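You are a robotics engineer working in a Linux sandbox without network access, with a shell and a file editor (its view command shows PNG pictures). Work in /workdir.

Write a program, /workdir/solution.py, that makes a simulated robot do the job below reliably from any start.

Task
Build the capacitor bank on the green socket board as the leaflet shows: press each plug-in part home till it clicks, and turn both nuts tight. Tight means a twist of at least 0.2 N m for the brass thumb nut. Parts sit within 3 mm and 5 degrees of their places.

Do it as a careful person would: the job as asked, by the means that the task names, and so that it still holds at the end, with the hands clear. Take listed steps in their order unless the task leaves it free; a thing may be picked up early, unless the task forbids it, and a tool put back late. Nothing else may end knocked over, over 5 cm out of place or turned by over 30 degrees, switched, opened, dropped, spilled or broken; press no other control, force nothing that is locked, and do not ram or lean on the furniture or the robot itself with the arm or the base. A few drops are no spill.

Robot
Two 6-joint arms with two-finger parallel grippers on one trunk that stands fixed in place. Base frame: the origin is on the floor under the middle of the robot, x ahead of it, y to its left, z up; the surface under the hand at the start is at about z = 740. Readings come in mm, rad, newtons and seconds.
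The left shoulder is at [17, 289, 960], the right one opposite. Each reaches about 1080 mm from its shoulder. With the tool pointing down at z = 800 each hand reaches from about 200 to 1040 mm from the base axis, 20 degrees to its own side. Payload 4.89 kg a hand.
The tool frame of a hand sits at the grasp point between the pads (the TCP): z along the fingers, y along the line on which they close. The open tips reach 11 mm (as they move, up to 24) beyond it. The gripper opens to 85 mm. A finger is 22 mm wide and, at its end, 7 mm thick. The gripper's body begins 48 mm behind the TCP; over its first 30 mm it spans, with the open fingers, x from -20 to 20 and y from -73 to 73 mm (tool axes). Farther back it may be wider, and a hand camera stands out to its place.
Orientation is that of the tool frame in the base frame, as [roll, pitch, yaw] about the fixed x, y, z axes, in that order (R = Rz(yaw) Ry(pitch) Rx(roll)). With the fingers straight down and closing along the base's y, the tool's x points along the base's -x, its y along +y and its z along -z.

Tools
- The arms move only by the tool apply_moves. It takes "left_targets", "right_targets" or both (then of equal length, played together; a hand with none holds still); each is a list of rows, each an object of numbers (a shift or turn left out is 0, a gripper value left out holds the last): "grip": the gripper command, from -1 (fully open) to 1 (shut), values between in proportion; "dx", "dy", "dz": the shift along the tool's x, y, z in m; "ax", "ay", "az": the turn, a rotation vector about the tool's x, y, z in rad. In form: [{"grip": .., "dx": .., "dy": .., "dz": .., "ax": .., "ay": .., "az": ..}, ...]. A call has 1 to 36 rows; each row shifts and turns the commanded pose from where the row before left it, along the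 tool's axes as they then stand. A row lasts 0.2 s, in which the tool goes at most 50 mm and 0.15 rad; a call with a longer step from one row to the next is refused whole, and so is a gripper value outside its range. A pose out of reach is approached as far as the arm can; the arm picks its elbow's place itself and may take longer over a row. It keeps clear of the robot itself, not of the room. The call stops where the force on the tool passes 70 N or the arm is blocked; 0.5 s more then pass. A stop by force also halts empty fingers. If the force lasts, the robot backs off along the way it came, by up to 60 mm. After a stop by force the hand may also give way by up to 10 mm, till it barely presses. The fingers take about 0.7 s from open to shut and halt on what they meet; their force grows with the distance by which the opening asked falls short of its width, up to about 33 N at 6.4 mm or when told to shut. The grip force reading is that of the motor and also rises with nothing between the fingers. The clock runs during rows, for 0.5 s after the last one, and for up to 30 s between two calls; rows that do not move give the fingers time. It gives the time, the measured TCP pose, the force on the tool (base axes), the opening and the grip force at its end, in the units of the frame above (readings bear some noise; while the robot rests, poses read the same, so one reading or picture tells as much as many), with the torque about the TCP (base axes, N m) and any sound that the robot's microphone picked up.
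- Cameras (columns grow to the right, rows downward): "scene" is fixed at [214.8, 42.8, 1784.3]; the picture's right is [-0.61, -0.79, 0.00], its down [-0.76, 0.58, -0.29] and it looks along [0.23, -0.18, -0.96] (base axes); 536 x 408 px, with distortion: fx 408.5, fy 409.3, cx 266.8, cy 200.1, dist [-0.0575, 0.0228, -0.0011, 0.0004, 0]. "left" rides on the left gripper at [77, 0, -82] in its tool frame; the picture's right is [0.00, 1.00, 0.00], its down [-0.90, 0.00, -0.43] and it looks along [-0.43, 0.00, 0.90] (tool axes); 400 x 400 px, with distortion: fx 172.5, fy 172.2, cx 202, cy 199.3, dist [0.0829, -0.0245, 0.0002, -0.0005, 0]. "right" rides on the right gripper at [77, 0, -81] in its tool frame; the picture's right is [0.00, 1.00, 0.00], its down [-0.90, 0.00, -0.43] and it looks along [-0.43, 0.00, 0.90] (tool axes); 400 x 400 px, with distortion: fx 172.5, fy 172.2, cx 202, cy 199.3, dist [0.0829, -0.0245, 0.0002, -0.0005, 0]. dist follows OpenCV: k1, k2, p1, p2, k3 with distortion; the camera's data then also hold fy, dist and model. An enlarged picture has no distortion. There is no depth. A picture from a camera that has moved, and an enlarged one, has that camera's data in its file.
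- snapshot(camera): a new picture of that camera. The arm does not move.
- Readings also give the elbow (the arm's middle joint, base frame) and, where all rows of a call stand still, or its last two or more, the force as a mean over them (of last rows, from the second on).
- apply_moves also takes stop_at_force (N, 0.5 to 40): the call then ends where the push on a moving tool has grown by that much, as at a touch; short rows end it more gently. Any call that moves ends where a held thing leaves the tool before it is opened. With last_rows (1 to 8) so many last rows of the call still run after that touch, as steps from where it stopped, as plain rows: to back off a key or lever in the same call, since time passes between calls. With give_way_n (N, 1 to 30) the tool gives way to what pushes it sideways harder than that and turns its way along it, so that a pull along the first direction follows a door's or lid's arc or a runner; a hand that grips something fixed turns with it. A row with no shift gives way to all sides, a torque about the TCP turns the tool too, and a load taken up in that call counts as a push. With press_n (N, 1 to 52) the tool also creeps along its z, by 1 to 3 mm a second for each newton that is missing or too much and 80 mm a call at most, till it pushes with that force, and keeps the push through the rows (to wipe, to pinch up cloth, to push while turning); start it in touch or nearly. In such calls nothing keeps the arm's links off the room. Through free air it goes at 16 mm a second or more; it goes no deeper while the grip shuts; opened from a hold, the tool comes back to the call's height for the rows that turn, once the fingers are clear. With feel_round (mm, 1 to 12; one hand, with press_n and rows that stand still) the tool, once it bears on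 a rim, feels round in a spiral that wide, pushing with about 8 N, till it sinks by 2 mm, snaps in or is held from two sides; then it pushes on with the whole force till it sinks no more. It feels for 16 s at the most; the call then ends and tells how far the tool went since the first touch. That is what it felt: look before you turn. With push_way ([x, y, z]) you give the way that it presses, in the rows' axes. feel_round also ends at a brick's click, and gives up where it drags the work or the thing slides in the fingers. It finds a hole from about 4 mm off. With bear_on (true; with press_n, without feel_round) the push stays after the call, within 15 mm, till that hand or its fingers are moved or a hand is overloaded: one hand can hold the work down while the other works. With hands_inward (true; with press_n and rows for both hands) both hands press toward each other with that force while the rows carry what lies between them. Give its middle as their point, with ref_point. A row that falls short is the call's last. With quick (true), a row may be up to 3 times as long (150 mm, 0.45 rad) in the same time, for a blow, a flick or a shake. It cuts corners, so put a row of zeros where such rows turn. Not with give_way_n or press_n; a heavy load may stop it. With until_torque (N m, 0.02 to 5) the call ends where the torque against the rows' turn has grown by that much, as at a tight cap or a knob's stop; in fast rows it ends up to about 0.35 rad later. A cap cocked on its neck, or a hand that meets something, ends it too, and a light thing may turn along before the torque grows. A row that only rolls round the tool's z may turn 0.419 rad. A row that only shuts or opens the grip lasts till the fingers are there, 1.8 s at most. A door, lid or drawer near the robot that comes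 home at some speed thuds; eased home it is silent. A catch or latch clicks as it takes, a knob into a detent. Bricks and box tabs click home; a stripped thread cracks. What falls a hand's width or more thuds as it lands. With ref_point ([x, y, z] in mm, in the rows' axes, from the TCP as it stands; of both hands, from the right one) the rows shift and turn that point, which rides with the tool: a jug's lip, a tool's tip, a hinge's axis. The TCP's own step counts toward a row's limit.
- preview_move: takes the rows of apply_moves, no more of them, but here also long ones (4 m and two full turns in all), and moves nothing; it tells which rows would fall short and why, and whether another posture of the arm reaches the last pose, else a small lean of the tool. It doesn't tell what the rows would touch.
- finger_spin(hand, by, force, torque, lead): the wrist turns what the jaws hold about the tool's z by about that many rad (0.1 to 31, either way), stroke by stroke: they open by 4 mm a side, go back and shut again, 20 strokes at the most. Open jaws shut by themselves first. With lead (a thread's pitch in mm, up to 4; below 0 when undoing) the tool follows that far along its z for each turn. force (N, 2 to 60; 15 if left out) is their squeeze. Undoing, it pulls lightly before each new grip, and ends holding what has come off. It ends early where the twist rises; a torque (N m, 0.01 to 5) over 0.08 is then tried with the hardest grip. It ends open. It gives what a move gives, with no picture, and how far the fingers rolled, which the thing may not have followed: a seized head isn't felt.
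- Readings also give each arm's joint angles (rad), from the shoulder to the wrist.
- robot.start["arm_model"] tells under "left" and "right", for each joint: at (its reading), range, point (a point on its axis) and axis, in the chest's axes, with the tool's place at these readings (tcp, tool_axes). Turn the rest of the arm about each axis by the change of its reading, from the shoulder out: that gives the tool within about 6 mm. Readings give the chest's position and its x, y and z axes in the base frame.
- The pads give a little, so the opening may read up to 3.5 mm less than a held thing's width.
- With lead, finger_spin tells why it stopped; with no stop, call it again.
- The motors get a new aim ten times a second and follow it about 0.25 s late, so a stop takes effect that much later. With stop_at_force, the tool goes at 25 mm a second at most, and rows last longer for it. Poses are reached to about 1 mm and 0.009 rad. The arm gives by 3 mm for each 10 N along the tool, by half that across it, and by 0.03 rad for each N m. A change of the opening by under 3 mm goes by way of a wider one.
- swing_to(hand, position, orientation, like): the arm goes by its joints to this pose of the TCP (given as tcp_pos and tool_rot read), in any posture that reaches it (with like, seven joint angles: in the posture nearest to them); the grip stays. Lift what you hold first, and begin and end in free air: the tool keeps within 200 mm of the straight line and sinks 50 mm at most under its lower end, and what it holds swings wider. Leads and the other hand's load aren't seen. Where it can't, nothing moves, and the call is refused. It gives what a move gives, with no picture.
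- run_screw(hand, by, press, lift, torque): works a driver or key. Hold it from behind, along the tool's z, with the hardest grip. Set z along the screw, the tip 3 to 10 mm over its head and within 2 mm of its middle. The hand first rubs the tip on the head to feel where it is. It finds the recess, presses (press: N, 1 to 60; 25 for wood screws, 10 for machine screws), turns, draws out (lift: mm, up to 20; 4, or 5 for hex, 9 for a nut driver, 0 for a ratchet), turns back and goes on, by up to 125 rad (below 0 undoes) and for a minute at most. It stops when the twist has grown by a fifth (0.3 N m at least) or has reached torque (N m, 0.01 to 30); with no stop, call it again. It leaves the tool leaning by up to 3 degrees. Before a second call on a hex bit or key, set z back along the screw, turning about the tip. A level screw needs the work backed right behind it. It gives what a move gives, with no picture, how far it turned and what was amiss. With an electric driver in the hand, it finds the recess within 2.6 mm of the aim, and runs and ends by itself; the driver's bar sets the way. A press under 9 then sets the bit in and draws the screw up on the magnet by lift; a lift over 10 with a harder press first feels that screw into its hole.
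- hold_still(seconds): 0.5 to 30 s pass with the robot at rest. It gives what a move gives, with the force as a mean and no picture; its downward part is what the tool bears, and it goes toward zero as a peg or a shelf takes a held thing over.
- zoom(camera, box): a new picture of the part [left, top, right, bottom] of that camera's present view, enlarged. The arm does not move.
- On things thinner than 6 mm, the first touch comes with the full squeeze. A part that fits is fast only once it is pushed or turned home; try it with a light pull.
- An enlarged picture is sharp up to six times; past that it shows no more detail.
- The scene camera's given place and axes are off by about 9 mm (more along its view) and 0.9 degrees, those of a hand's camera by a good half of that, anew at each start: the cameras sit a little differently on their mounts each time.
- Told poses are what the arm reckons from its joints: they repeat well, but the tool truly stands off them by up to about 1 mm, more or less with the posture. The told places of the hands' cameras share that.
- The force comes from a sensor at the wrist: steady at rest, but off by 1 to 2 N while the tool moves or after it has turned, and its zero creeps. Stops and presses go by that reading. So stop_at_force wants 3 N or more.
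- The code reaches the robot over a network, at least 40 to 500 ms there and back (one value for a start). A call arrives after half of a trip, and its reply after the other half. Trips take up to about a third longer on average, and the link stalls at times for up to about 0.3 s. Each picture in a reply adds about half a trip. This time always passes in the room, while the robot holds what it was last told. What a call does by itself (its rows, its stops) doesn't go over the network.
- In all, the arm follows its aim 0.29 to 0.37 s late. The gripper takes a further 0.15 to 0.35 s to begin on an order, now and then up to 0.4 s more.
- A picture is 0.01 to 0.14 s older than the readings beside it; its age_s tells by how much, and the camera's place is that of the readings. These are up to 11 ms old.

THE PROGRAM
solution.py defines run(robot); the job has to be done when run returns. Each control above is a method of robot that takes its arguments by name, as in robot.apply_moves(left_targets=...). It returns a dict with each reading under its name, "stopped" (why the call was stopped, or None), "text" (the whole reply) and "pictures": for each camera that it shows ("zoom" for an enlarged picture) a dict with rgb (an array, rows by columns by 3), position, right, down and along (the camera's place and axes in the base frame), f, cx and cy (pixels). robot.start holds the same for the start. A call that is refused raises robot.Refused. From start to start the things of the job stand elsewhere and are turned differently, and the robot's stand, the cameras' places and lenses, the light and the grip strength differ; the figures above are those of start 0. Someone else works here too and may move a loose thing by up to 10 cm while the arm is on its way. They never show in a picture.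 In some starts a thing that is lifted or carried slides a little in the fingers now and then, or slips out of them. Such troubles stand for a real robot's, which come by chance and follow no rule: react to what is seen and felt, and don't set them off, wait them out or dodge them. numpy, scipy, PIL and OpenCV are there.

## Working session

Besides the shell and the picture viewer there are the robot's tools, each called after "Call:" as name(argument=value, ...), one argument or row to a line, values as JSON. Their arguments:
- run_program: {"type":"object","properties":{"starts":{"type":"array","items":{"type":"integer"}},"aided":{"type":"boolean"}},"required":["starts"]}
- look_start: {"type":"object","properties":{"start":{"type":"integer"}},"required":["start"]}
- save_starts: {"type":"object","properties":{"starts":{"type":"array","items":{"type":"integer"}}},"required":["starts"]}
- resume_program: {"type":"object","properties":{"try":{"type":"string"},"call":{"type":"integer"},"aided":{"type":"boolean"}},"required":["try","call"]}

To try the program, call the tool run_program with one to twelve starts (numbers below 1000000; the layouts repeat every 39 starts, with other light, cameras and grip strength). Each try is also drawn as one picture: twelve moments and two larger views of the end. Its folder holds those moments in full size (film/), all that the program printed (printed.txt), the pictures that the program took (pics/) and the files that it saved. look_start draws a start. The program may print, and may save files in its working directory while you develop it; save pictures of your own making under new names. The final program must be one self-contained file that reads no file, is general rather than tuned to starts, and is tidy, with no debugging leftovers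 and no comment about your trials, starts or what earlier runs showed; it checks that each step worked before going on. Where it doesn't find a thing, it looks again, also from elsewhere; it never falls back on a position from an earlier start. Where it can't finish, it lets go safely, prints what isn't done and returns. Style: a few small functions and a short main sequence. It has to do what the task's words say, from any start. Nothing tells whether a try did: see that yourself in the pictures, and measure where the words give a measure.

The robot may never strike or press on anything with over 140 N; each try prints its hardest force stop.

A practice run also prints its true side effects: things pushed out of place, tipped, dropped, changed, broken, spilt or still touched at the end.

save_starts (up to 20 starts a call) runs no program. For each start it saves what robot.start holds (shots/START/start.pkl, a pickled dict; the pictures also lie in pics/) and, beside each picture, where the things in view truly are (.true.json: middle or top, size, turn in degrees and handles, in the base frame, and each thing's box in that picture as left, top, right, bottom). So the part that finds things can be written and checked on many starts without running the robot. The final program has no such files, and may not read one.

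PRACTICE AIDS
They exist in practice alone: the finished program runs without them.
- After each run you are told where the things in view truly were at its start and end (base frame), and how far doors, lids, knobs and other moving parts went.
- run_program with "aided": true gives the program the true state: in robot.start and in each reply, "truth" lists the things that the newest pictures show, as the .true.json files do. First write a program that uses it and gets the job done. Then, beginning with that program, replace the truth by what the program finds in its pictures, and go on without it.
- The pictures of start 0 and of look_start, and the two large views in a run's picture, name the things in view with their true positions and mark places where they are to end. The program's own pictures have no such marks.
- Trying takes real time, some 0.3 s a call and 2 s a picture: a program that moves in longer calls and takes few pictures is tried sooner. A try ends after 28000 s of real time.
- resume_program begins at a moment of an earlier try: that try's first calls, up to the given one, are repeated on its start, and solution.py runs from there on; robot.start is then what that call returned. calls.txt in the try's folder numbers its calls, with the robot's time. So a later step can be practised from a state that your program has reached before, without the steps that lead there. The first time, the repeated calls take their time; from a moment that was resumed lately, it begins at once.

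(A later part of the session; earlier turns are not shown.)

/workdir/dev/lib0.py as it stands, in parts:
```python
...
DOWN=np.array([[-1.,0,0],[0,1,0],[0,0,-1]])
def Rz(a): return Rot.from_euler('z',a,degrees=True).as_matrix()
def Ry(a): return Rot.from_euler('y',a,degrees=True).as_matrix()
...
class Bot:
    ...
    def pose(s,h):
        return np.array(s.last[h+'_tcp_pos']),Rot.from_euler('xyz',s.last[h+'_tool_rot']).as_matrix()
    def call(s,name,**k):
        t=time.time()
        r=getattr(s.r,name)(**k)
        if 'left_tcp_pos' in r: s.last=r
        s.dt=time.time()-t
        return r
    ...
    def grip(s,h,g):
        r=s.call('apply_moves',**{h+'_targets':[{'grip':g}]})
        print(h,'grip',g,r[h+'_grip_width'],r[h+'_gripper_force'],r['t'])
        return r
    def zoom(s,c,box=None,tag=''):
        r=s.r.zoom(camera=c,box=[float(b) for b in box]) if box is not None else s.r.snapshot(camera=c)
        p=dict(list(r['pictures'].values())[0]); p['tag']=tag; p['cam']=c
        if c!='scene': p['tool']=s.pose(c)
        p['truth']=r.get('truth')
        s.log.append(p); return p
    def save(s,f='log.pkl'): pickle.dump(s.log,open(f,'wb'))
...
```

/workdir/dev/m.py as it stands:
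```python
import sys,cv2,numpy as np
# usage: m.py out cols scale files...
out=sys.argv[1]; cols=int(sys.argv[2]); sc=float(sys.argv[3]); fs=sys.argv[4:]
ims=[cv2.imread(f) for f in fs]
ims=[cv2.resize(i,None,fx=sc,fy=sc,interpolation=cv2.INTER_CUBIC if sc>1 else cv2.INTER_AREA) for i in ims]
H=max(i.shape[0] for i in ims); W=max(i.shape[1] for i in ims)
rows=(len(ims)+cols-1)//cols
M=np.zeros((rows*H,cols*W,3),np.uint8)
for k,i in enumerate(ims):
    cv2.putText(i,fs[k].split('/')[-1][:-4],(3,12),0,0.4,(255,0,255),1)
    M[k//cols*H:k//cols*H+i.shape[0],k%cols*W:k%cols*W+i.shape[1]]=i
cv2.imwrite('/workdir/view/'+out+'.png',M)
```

View /workdir/view/a.png

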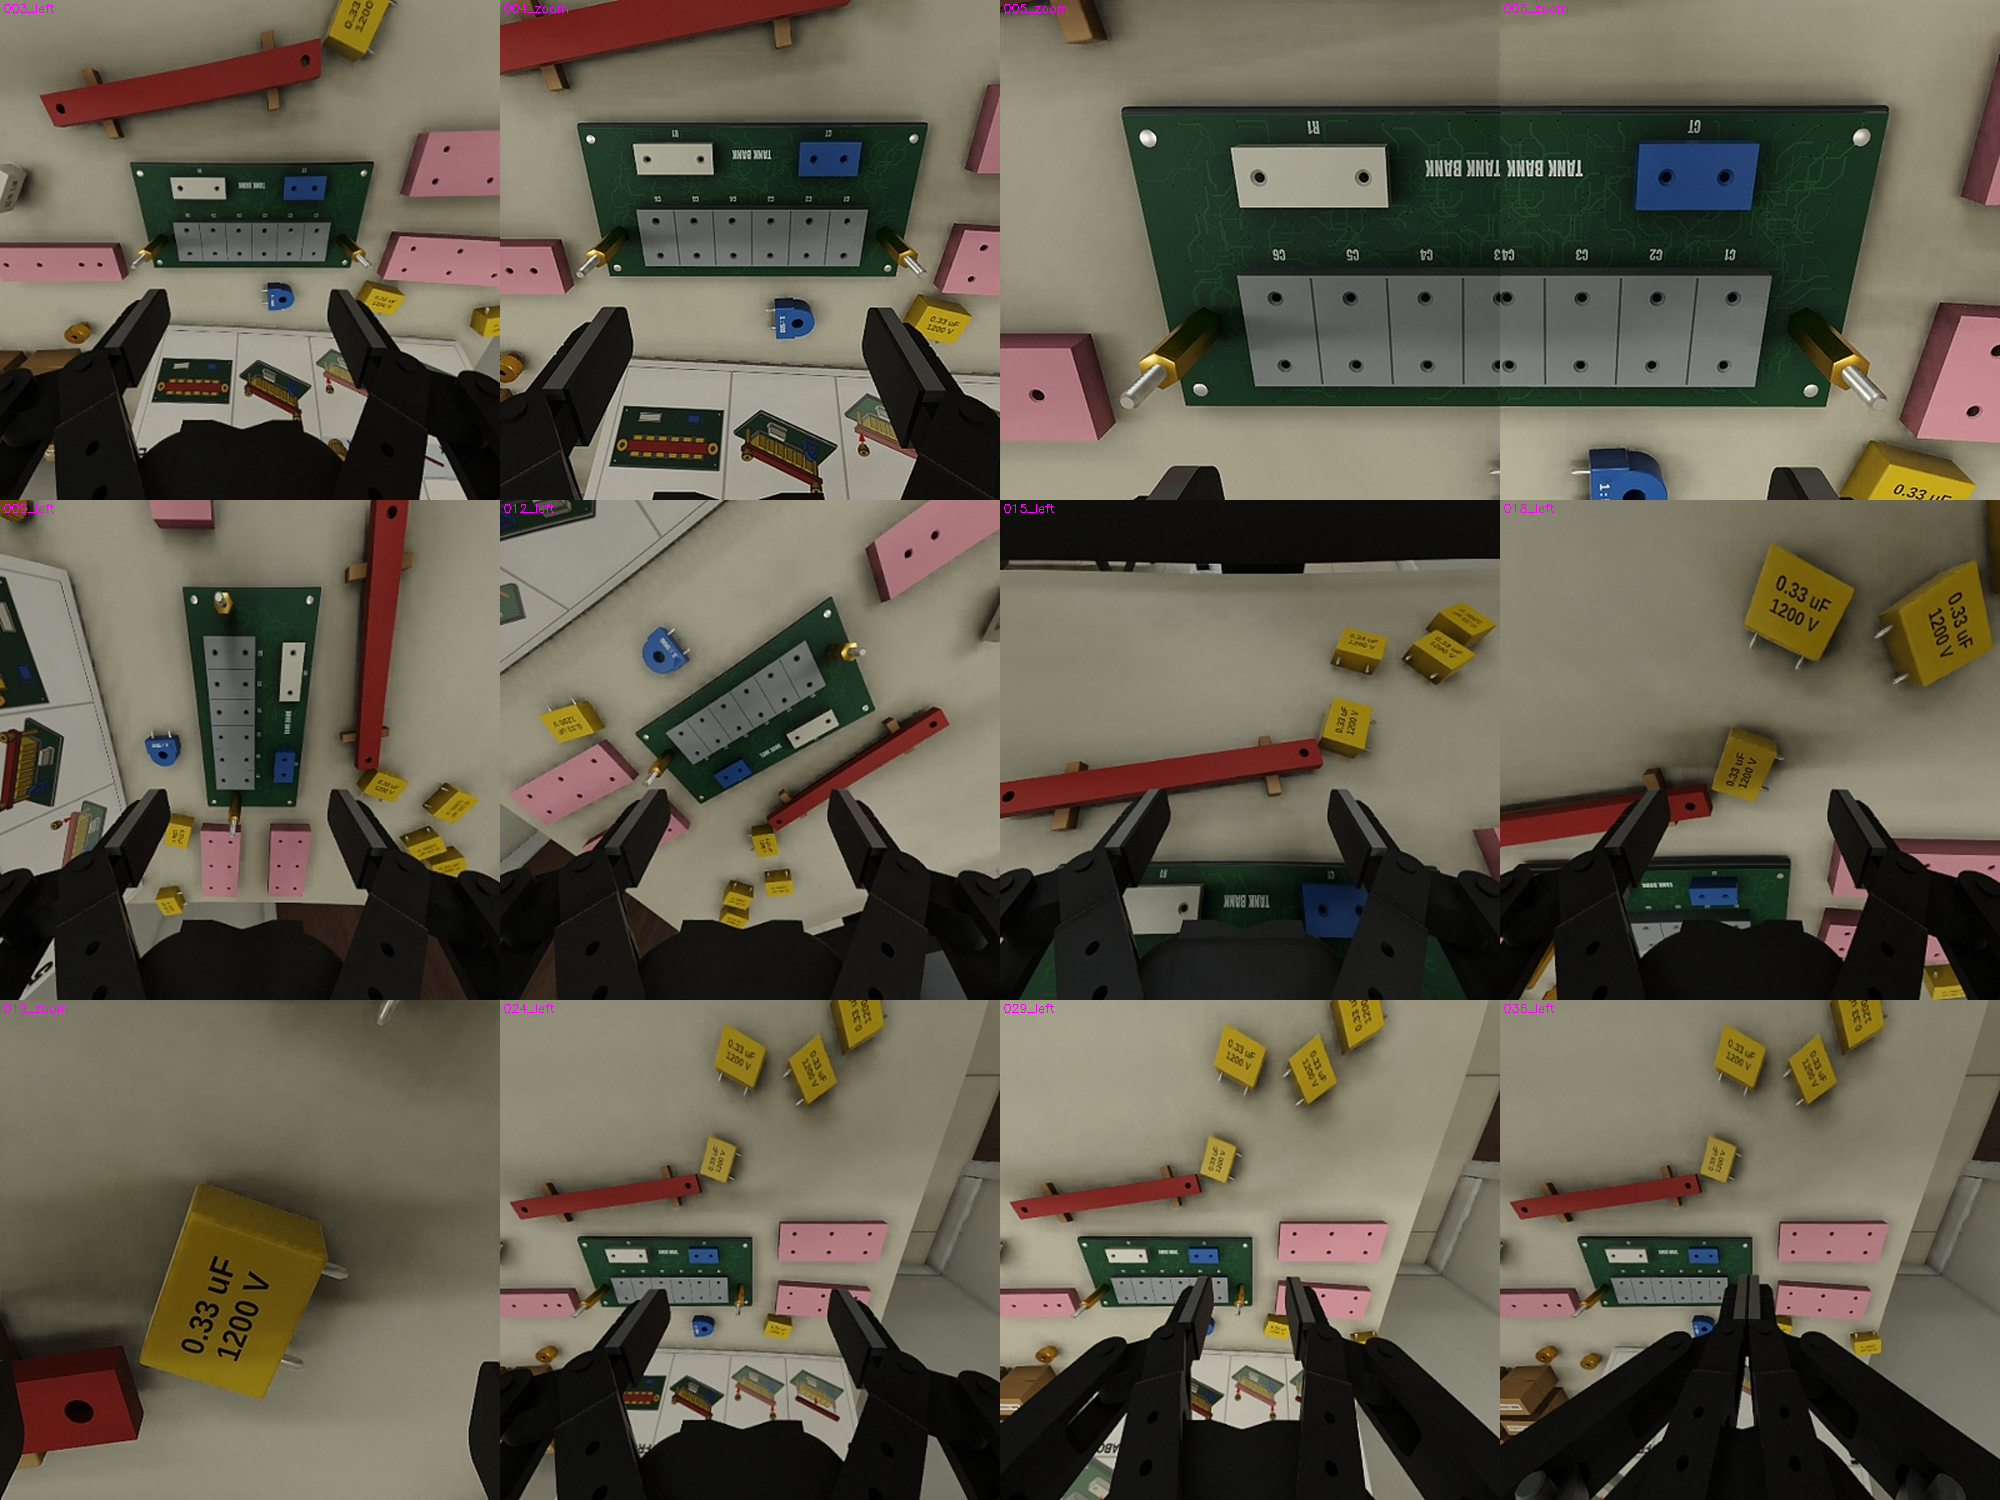

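View /workdir/runs/005_start1/film.png

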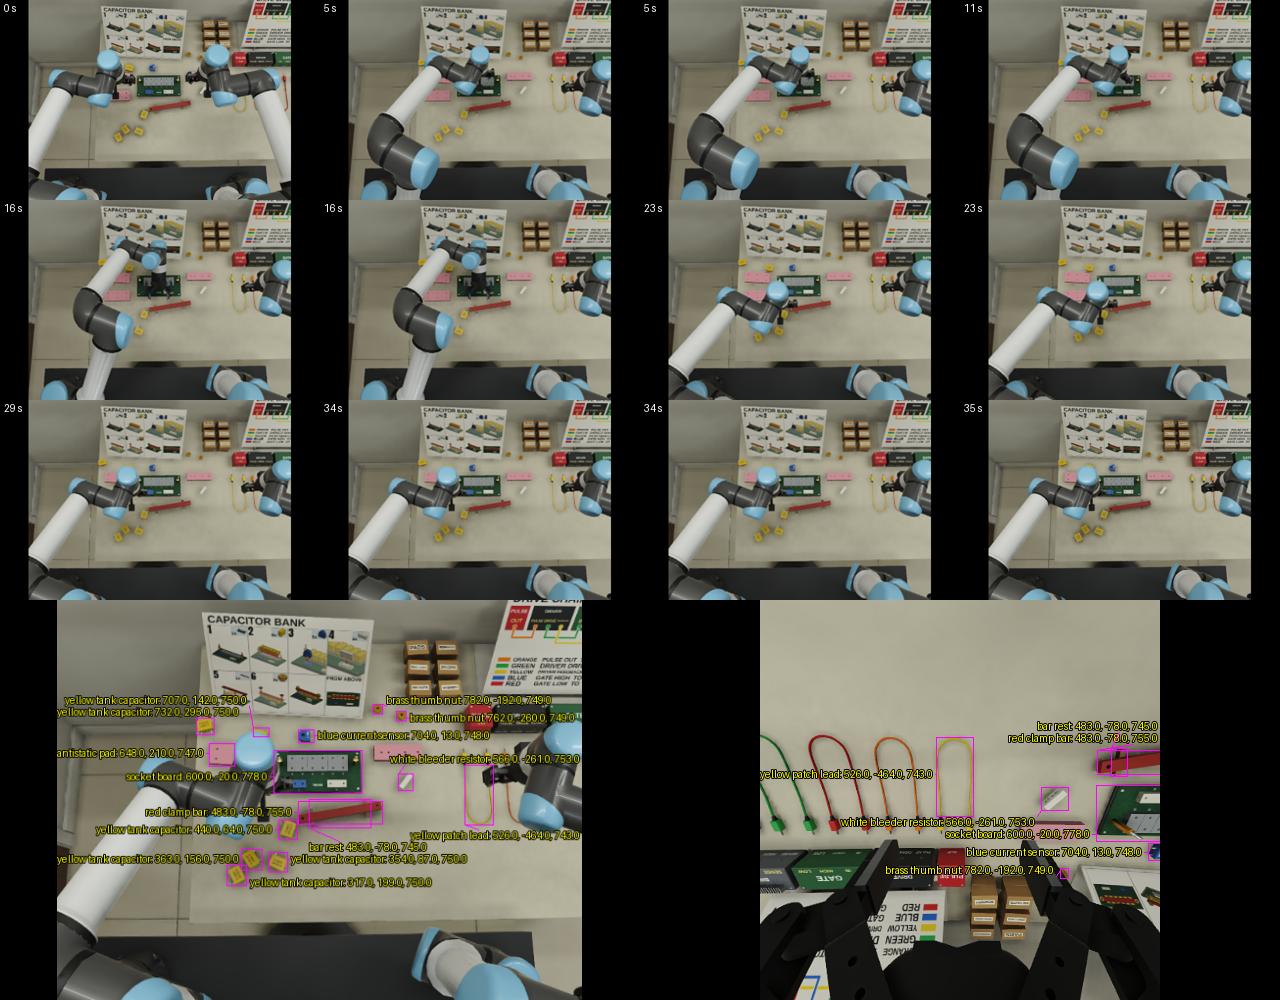

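```bash
cd /workdir; cat >> dev/lib0.py <<'E'
class Kin:
    def __init__(s,m,chest):
        idx=[0,1,3,4,5,6]
        s.at=np.array(m['at'])[idx]; s.rng=np.array(m['range'])[idx]
        s.pt=np.array(m['point'])[idx]+chest; s.ax=np.array(m['axis'])[idx]
        s.ax/=np.linalg.norm(s.ax,axis=1)[:,None]
        s.tcp=np.array(m['tcp'])+chest; s.R=Rot.from_matrix(np.array(m['tool_axes']).T).as_matrix()
    def fk(s,q):
        R=np.eye(3);t=np.zeros(3);P=[];A=[]
        for p,a,d in zip(s.pt,s.ax,q-s.at):
            P.append(R@p+t);A.append(R@a)
            r=cv2.Rodrigues(a*d)[0]
            t=t+R@(p-r@p);R=R@r
        return R@s.tcp+t,R@s.R,np.array(P),np.array(A)
    def ik(s,p,R,q=None):
        q=(s.at if q is None else q).copy()
        for i in range(60):
            p1,R1,P,A=s.fk(q)
            e=np.r_[(p-p1)/300,cv2.Rodrigues(R@R1.T)[0].ravel()]
            if np.linalg.norm(e)<1e-4:
                q[5]=(q[5]+np.pi)%(2*np.pi)-np.pi
                return q
            J=np.r_[np.cross(A,p1-P).T/300,A.T]
            d=np.linalg.solve(J.T@J+1e-4*np.eye(6),J.T@e)
            q+=d/max(1,np.abs(d).max()/.3)
        return None
def joints(s,h): return np.array(s.last[h+'_joint angles'])[[0,1,3,4,5,6]]
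def goto(s,h,p,R,**k):
    K=Kin(s.r.start['arm_model'][h],np.array(s.r.start['chest position']))
    q0=joints(s,h); p=np.array(p,float); q1=K.ik(p,R,q0)
    if q1 is None or (q1<K.rng[:,0]).any() or (q1>K.rng[:,1]).any(): print('NO IK',h,p,q1); return None
    p0,R0=s.pose(h)
    n=max(1,int(np.ceil(np.linalg.norm(p-p0)/48)))
    while True:
        Rs=[R0]+[K.fk(q0+(q1-q0)*i/n)[1] for i in range(1,n)]+[R]
        rv=[Rot.from_matrix(a.T@b).as_rotvec() for a,b in zip(Rs,Rs[1:])]
        if max(np.linalg.norm(v) for v in rv)<.148: break
        n+=1
    rows=[dict(zip(('dx','dy','dz','ax','ay','az'),map(float,np.r_[a.T@(p-p0)/n/1000,v]))) for a,v in zip(Rs,rv)]
    for i in range(0,len(rows),36):
        r=s.call('apply_moves',**{h+'_targets':rows[i:i+36]},**k)
        if r['stopped']: break
    p1,R1=s.pose(h)
    print(h,'goto',p,'err',p1-p,np.round(np.degrees(Rot.from_matrix(R@R1.T).as_rotvec()),2),'F',r[h+'_force'],'q',joints(s,h),joints(s,h)-q1,r['stopped'],'t',r['t'])
    return r
Bot.goto=goto
CAM=np.array([77,0,-82.])
def look(s,h,target,R,dist,size,tag='',off=0):
    # put the target on a ray `off` degrees from the camera's axis
    a=np.radians(25.4+off); ray=R@np.array([-np.sin(a),0,np.cos(a)])
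    p=np.array(target)-dist*ray-R@CAM
    if s.goto(h,p,R) is None: return
    half=172.5*size/2/dist; cy=199.3+172.5*np.tan(np.radians(off))
    return s.zoom(h,[202-half,cy-half,202+half,cy+half],tag)
Bot.look=look
E
cat > dev/e2.py <<'E'
def run(robot):
    b=Bot(robot)
    b.goto('right',[500,-450,1000],DOWN)
    C=[600,-20,758]
    for yaw,t in ((0,25),(0,0),(80,10),(170,25),(-80,10)):
        b.look('left',C,Rz(yaw)@DOWN@Ry(t),290,290,'board')
    for yaw,t in ((-90,25),(-90,-20),(0,-20),(90,-20)):
        b.look('left',[704,13,748],Rz(yaw)@DOWN@Ry(t),260 if t<0 else 190,90,'sensor')
    for yaw,t in ((0,25),(0,-20),(90,-20)):
        b.look('left',[354,87,750],Rz(yaw)@DOWN@Ry(t),260 if t<0 else 190,90,'cap')
    b.goto('left',[500,300,1000],DOWN); b.zoom('left',tag='wide')
    b.goto('left',[600,350,1000],DOWN@Ry(-30)); b.zoom('left',tag='wide')
    for yaw,t in ((0,25),(0,0),(-80,10),(-170,25),(80,10)):
        b.look('right',C,Rz(yaw)@DOWN@Ry(t),290,290,'board')
    for yaw,t in ((50,25),(50,-35),(-40,-35)):
        b.look('right',[566,-261,753],Rz(yaw)@DOWN@Ry(t),260 if t<0 else 190,90,'res')
    for yaw,t in ((0,25),(0,-35)):
        b.look('right',[782,-192,749],Rz(yaw)@DOWN@Ry(t),260 if t<0 else 190,90,'nut')
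    b.look('right',[483,-150,755],Rz(0)@DOWN@Ry(-40),330,130,'bar')
    b.look('right',[620,-120,785],Rz(0)@DOWN@Ry(-40),330,130,'post')
    b.goto('right',[600,-200,1000],DOWN@Ry(-30)); b.zoom('right',tag='wide')
    b.goto('right',[600,-450,1000],Rz(90)@DOWN@Ry(-30)); b.zoom('right',tag='wide')
    # the left gripper seen by the right camera
    b.goto('left',[480,150,900],DOWN)
    R=Rz(90)@DOWN@Ry(-64)
    b.look('right',[480,150,980],R,330,330,'gside')
    b.goto('left',[480,150,900],Rz(90)@DOWN)
    b.look('right',[480,150,940],R,300,200,'gfront')
    for g in (-.3,0,.5,1):
        b.grip('left',g); b.look('right',[480,150,940],R,300,200,'gfront')
    b.save()
E
cat dev/lib0.py dev/e2.py > solution.py
```

```text
(no output)
```

Call:
run_program(
  starts=[1],
)

```text
start 1: the program ran to its end; ended at 117 s after 75 calls; force stops 0; side effects: none; picture: runs/006_start1/film.png
truly, at the start (base frame, mm): red clamp bar middle [483.0, -78.0, 755.0], turned -81.0 degrees; yellow tank capacitor middle [363.0, 156.0, 750.0], turned 124.0 degrees; yellow tank capacitor middle [440.0, 64.0, 750.0], turned -93.0 degrees; yellow tank capacitor middle [354.0, 87.0, 750.0], turned -23.0 degrees; yellow tank capacitor middle [317.0, 199.0, 750.0], turned -72.0 degrees; yellow tank capacitor middle [732.0, 295.0, 750.0], turned -46.0 degrees; yellow tank capacitor middle [707.0, 142.0, 750.0], turned 165.0 degrees; blue current sensor middle [704.0, 13.0, 748.0], turned -177.0 degrees; white bleeder resistor middle [566.0, -261.0, 753.0], turned 141.0 degrees; brass thumb nut middle [782.0, -192.0, 749.0], turned -73.0 degrees; brass thumb nut middle [762.0, -260.0, 749.0], turned 77.0 degrees; antistatic pad middle [545.0, 208.0, 747.0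], turned -90.0 degrees; antistatic pad middle [648.0, 210.0, 747.0], turned -94.0 degrees; socket board middle [600.0, -20.0, 778.0], turned -90.0 degrees; bar rest middle [483.0, -78.0, 745.0], turned -81.0 degrees; antistatic pad middle [652.0, -246.0, 747.0], turned -90.0 degrees
truly, at the end (base frame, mm): red clamp bar middle [483.0, -78.0, 755.0], turned -81.0 degrees; yellow tank capacitor middle [363.0, 156.0, 750.0], turned 124.0 degrees; yellow tank capacitor middle [440.0, 64.0, 750.0], turned -93.0 degrees; yellow tank capacitor middle [354.0, 87.0, 750.0], turned -23.0 degrees; yellow tank capacitor middle [317.0, 199.0, 750.0], turned -72.0 degrees; yellow tank capacitor middle [732.0, 295.0, 750.0], turned -46.0 degrees; yellow tank capacitor middle [707.0, 142.0, 750.0], turned 165.0 degrees; blue current sensor middle [704.0, 13.0, 748.0], turned -177.0 degrees; brass thumb nut middle [782.0, -192.0, 749.0], turned -73.0 degrees; brass thumb nut middle [762.0, -260.0, 749.0], turned 77.0 degrees; antistatic pad middle [545.0, 208.0, 747.0], turned -90.0 degrees; antistatic pad middle [648.0, 210.0, 747.0], turned -94.0 degrees; bar rest middle [483.0, -78.0, 745.0], turned -81.0 degrees; socket board middle [600.0, -20.0, 778.0], turned -90.0 degrees; antistatic pad middle [652.0, -246.0, 747.0], turned -90.0 degrees; leaflet middle [877.0, 57.0, 873.0], turned -90.0 degrees
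[-0.  0. -0. -0. -0. -0.] None t 81.7
right goto [ 666.04 -192.    854.42] err [-0.34  0.1  -0.12] [ 0.36  0.18 -0.36] F [0.3, -0.3, -1.9] q [0.19 0.52 2.06 3.19 1.68 0.15] [ 0.    0.    0.    0.01  0.   -0.01] None t 84.4
right goto [ 294.65 -150.    879.05] err [1.05 0.8  1.35] [-0.16 -0.06  0.47] F [0.5, -0.1, -1.8] q [0.79 0.07 2.72 3.32 2.05 0.67] [-0.   -0.01 -0.01 -0.02  0.    0.01] None t 87.2
right goto [ 431.65 -120.    909.05] err [ 0.25  0.3  -0.15] [-0.07 -0.41 -0.09] F [-0.2, -0.6, -1.6] q [0.57 0.17 2.46 3.23 1.92 0.46] [-0.   -0.   -0.   -0.01 -0.01 -0.  ] None t 89.1
right goto [ 600. -200. 1000.] err [-0.7  1.   1.2] [ 0.28  0.2  -0.33] F [-0.7, -0.1, -1.1] q [0.2  0.1  2.07 2.69 1.67 0.17] [ 0. -0. -0.  0.  0. -0.] None t 91.3
right goto [ 600. -450. 1000.] err [-0.8  0.  -1.1] [-0.08  0.28  0.34] F [2.4, 0.7, -1.6] q [-0.52  0.19  1.75  1.67  1.11 -2.15] [-0.   -0.    0.01  0.01 -0.01  0.  ] None t 95.3
left goto [480. 150. 900.] err [ 0.9 -1.   0.2] [-0.21  0.23 -0.09] F [0.4, 0.5, -0.1] q [0.3  0.17 2.05 2.22 1.58 0.3 ] [ 0.    0.   -0.    0.    0.01  0.01] None t 97.7
right goto [ 480.    -72.53 1016.72] err [-1.9  -1.07  1.08] [-0.11  0.04 -0.42] F [2.2, -1.2, -2.1] q [-0.01  0.05  2.23  2.24  0.45 -1.62] [-0.   -0.01 -0.   -0.03 -0.   -0.03] None t 100.3
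left goto [480. 150. 900.] err [ 0.1 -0.2  0.5] [ 0.   -0.03 -0.39] F [3.3, 1.4, -2.3] q [0.3  0.16 2.06 2.22 1.57 1.88] [ 0.    0.   -0.   -0.    0.    0.01] None t 103.8
right goto [480.   -42.53 976.4 ] err [-0.4   0.43 -0.  ] [ 0.29  0.04 -0.02] F [2.0, -1.3, -1.4] q [ 0.06  0.2   2.27  2.59  0.46 -1.43] [ 0.   -0.   -0.   -0.    0.01  0.  ] None t 105.0
left grip -0.3 55.2 0.2 106.8
right goto [480.   -42.53 976.4 ] err [ 0.4   0.03 -0.2 ] [0.17 0.01 0.04] F [2.2, -1.3, -1.6] q [ 0.06  0.2   2.26  2.59  0.46 -1.43] [-0.  0. -0. -0.  0.  0.] None t 107.8
left grip 0 42.4 0.0 109.6
right goto [480.   -42.53 976.4 ] err [-0.5  -0.27  0.7 ] [-0.29  0.04  0.09] F [2.2, -1.0, -1.8] q [ 0.06  0.2   2.27  2.6   0.45 -1.43] [-0.   -0.    0.    0.   -0.01 -0.  ] None t 110.6
left grip 0.5 21.2 0.1 112.4
right goto [480.   -42.53 976.4 ] err [ 0.7  -0.07 -0.4 ] [ 0.17 -0.01 -0.02] F [2.0, -1.0, -1.7] q [ 0.06  0.2   2.26  2.59  0.46 -1.43] [-0.  0. -0. -0.  0.  0.] None t 113.5
left grip 1 0.0 28.6 115.5
right goto [480.   -42.53 976.4 ] err [-0.3   0.83  0.5 ] [0.17 0.04 0.09] F [1.9, -0.8, -2.3] q [ 0.07  0.2   2.27  2.6   0.46 -1.43] [ 0.   -0.   -0.    0.    0.01  0.01] None t 116.5
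```

```bash
cd /workdir; d=$(ls -d runs/* | tail -1); echo $d; cut -c1-200 $d/printed.txt; ls $d/pics/*.png | wc -l
```

```text
runs/006_start1
right goto [ 500. -450. 1000.] err [-0.5 -0.3  0.7] [-0.21 -0.   -0.09] F [-0.1, 0.3, -0.1] q [-0.38 -0.11  2.05  1.93  1.57 -0.38] [-0.   -0.    0.   -0.   -0.   -0.01] None t 2.0
left goto [633.11 -20.   941.13] err [-0.21 -1.1   0.77] [-0.19  0.08  0.18] F [-0.5, -1.0, -0.2] q [0.41 0.83 0.85 1.28 1.41 0.38] [ 0.    0.   -0.01 -0.01  0.   -0.  ] None t 3.9
left goto [552.61 -20.   937.97] err [ 0.09  1.2  -0.87] [ 0.38 -0.11 -0.21] F [0.5, -0.1, 0.2] q [0.52 0.46 1.54 2.   1.56 0.53] [-0.   -0.    0.01  0.01 -0.01  0.  ] None t 5.6
left goto [597.32 -35.19 943.46] err [ 0.08 -0.31  0.14] [-0.14 -0.3  -0.14] F [2.2, 1.1, -2.3] q [0.45 0.52 1.45 2.01 1.4  1.85] [ 0.    0.   -0.01 -0.01 -0.    0.  ] None t 8.8
left goto [567.4  -14.25 941.13] err [ 0.1  -0.05 -0.33] [ 0.12  0.19 -0.11] F [-3.5, -1.8, 2.2] q [ 0.56  0.39  1.82  2.62  1.73 -2.78] [-0.    0.    0.    0.01 -0.    0.  ] None t 16.9
left goto [597.32  -4.81 943.46] err [ 0.18  0.31 -0.16] [-0.18 -0.12  0.  ] F [-2.9, -1.3, 1.7] q [ 0.52  0.58  1.31  1.77  1.71 -0.87] [-0. -0. -0. -0.  0. -0.] None t 20.9
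left goto [704.   -20.8  831.14] err [ 0.1  -1.6   0.96] [0.19 0.02 0.11] F [-2.5, -1.6, 1.2] q [ 0.54  1.01  0.85  1.63  1.94 -0.99] [-0.    0.   -0.01 -0.   -0.   -0.  ] None t 22.9
left goto [704.    97.72 879.84] err [-0.2   0.78  0.56] [-0.    0.19  0.15] F [-4.3, -0.5, 2.9] q [ 0.16  0.6   1.53  2.19  1.23 -1.4 ] [-0. -0.  0.  0.  0. -0.] None t 25.3
left goto [619.28  13.   879.84] err [ 0.92  0.   -0.14] [-0.19  0.11  0.02] F [0.5, 1.1, 0.3] q [0.49 0.53 1.73 2.57 1.74 0.47] [ 0.  0. -0.  0.  0.  0.] None t 28.9
left goto [704.   -71.72 879.84] err [-0.3  -0.18 -0.94] [ 0.18  0.03 -0.15] F [3.7, 1.0, -2.5] q [0.57 1.03 0.67 1.51 1.86 2.17] [-0.  0.  0.  0. -0.  0.] None t 32.5
left goto [387.8   87.   833.14] err [ 0.1  -0.1   0.86] [ 0.02  0.02 -0.22] F [0.0, -0.9, 0.3] q [0.41 0.35 1.96 1.91 1.4  0.38] [-0. -0. -0. -0. -0.  0.] None t 36.4
left goto [269.28  87.   881.84] err [-0.08  0.4   0.46] [-0.19  0.11  0.31] F [0.7, 0.4, 0.2] q [ 0.82 -0.05  2.49  2.68  1.83  0.79] [ 0.   -0.   -0.   -0.    0.   -0.01] None t 38.8
left goto [354.     2.28 881.84] err [ 0.3   0.82 -0.34] [-0.11 -0.46 -0.1 ] F [3.8, 1.4, -2.6] q [0.8  0.35 1.83 1.92 1.8  2.4 ] [-0.    0.   -0.   -0.01 -0.   -0.  ] None t 42.2
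left goto [ 500.  300. 1000.] err [-0.5  0.2  0.2] [0.38 0.17 0.09] F [-0.1, 0.1, -0.1] q [-0.04 -0.07  2.02  1.94  1.56 -0.04] [-0.01 -0.    0.01  0.   -0.01 -0.01] None t 45.8
left goto [ 600.  350. 1000.] err [-0.8 -0.5  0.7] [-0.33 -0.21  0.02] F [0.1, 0.6, 0.2] q [-0.15 -0.01  2.19  2.69  1.5  -0.14] [ 0.   -0.   -0.   -0.01  0.01 -0.  ] None t 47.7
right goto [633.11 -20.   941.13] err [ 0.49  0.6  -0.53] [ 0.08  0.02 -0.07] F [-0.3, 0.6, 1.4] q [0.36 0.77 0.97 1.33 1.42 0.33] [ 0.  0. -0. -0.  0.  0.] None t 51.1
right goto [552.61 -20.   937.97] err [ 0.19 -0.5   0.23] [-0.03 -0.11  0.32] F [0.1, 0.0, 0.0] q [0.47 0.4  1.62 2.02 1.57 0.47] [-0. -0. -0. -0. -0.  0.] None t 52.9
right goto [597.32  -4.81 943.46] err [-0.02  0.11 -0.36] [-0.01 -0.09 -0.05] F [-3.1, -1.0, 1.5] q [0.4  0.46 1.53 2.04 1.4  1.8 ] [-0.  0. -0. -0. -0. -0.] None t 56.0
right goto [567.4  -25.75 941.13] err [ 0.   -0.25  0.27] [ 0.06  0.11 -0.39] F [4.0, 2.9, -1.6] q [ 0.5   0.33  1.91  2.65  1.71 -2.85] [ 0.   -0.   -0.    0.    0.   -0.01] None t 63.9
right goto [597.32 -35.19 943.46] err [-0.02 -0.21  0.34] [0.06 0.19 0.35] F [2.8, 1.8, -0.6] q [ 0.47  0.52  1.41  1.82  1.71 -0.92] [-0. -0.  0.  0.  0.  0.] None t 67.8
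right goto [ 587.73 -235.1   836.14] err [-0.03  0.9  -0.44] [-0.32 -0.18 -0.12] F [1.6, 1.4, 0.1] q [ 0.21  0.56  1.64  1.84  1.83 -0.62] [-0.    0.   -0.   -0.   -0.   -0.01] None t 70.9
right goto [ 491.46 -349.83  858.42] err [-0.56 -0.87  0.28] [0.19 0.06 0.01] F [1.4, -0.2, -1.6] q [-0.51  0.05  2.57  2.76  0.97 -1.34] [-0. -0.  0. -0.  0. -0.] None t 74.5
right goto [ 477.17 -186.46  858.42] err [-0.17  0.26 -0.22] [0.02 0.14 0.26] F [-1.1, -0.6, -0.6] q [0.5  0.3  2.29 2.84 2.14 1.13] [ 0.    0.   -0.   -0.    0.    0.01] None t 78.5
right goto [ 815.8  -192.    832.14] err [-0.4   1.3  -0.84] [-0.29 -0.1  -0.07] F [-0.7, 0.3, 1.4] q [0.11 1.2  0.43 1.19 1.52 0.09] [-0.  0. -0. -0. -0. -0.] None t 81.7
right goto [ 666.04 -192.    854.42] err [-0.34  0.1  -0.12] [ 0.36  0.18 -0.36] F [0.3, -0.3, -1.9] q [0.19 0.52 2.06 3.19 1.68 0.15] [ 0.    0.    0.    0.01  0.   -0.01] None t 84.4
right goto [ 294.65 -150.    879.05] err [1.05 0.8  1.35] [-0.16 -0.06  0.47] F [0.5, -0.1, -1.8] q [0.79 0.07 2.72 3.32 2.05 0.67] [-0.   -0.01 -0.01 -0.02  0.    0.01] None t 87.2
right goto [ 431.65 -120.    909.05] err [ 0.25  0.3  -0.15] [-0.07 -0.41 -0.09] F [-0.2, -0.6, -1.6] q [0.57 0.17 2.46 3.23 1.92 0.46] [-0.   -0.   -0.   -0.01 -0.01 -0.  ] None t 89.1
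right goto [ 600. -200. 1000.] err [-0.7  1.   1.2] [ 0.28  0.2  -0.33] F [-0.7, -0.1, -1.1] q [0.2  0.1  2.07 2.69 1.67 0.17] [ 0. -0. -0.  0.  0. -0.] None t 91.3
right goto [ 600. -450. 1000.] err [-0.8  0.  -1.1] [-0.08  0.28  0.34] F [2.4, 0.7, -1.6] q [-0.52  0.19  1.75  1.67  1.11 -2.15] [-0.   -0.    0.01  0.01 -0.01  0.  ] None t 95.3
left goto [480. 150. 900.] err [ 0.9 -1.   0.2] [-0.21  0.23 -0.09] F [0.4, 0.5, -0.1] q [0.3  0.17 2.05 2.22 1.58 0.3 ] [ 0.    0.   -0.    0.    0.01  0.01] None t 97.7
right goto [ 480.    -72.53 1016.72] err [-1.9  -1.07  1.08] [-0.11  0.04 -0.42] F [2.2, -1.2, -2.1] q [-0.01  0.05  2.23  2.24  0.45 -1.62] [-0.   -0.01 -0.   -0.03 -0.   -0.03] None t 100.3
left goto [480. 150. 900.] err [ 0.1 -0.2  0.5] [ 0.   -0.03 -0.39] F [3.3, 1.4, -2.3] q [0.3  0.16 2.06 2.22 1.57 1.88] [ 0.    0.   -0.   -0.    0.    0.01] None t 103.8
right goto [480.   -42.53 976.4 ] err [-0.4   0.43 -0.  ] [ 0.29  0.04 -0.02] F [2.0, -1.3, -1.4] q [ 0.06  0.2   2.27  2.59  0.46 -1.43] [ 0.   -0.   -0.   -0.    0.01  0.  ] None t 105.0
left grip -0.3 55.2 0.2 106.8
right goto [480.   -42.53 976.4 ] err [ 0.4   0.03 -0.2 ] [0.17 0.01 0.04] F [2.2, -1.3, -1.6] q [ 0.06  0.2   2.26  2.59  0.46 -1.43] [-0.  0. -0. -0.  0.  0.] None t 107.8
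left grip 0 42.4 0.0 109.6
right goto [480.   -42.53 976.4 ] err [-0.5  -0.27  0.7 ] [-0.29  0.04  0.09] F [2.2, -1.0, -1.8] q [ 0.06  0.2   2.27  2.6   0.45 -1.43] [-0.   -0.    0.    0.   -0.01 -0.  ] None t 110.6
left grip 0.5 21.2 0.1 112.4
right goto [480.   -42.53 976.4 ] err [ 0.7  -0.07 -0.4 ] [ 0.17 -0.01 -0.02] F [2.0, -1.0, -1.7] q [ 0.06  0.2   2.26  2.59  0.46 -1.43] [-0.  0. -0. -0.  0.  0.] None t 113.5
left grip 1 0.0 28.6 115.5
right goto [480.   -42.53 976.4 ] err [-0.3   0.83  0.5 ] [0.17 0.04 0.09] F [1.9, -0.8, -2.3] q [ 0.07  0.2   2.27  2.6   0.46 -1.43] [ 0.   -0.   -0.    0.    0.01  0.01] None t 116.5
37
```

```bash
cd /workdir; d=runs/006_start1; f=($(ls $d/pics/*.png | tail -34)); python3 dev/m.py a 5 1 ${f[@]:5:9} ${f[@]:19:11}; python3 dev/m.py b 3 1.5 ${f[@]:28:6}; cat $d/film/*.json 2>/dev/null | head; ls $d/film
```

```text
00_0s.png
01_17s.png
02_23s.png
03_36s.png
04_48s.png
05_53s.png
06_71s.png
07_79s.png
08_91s.png
09_104s.png
10_110s.png
11_117s.png
```

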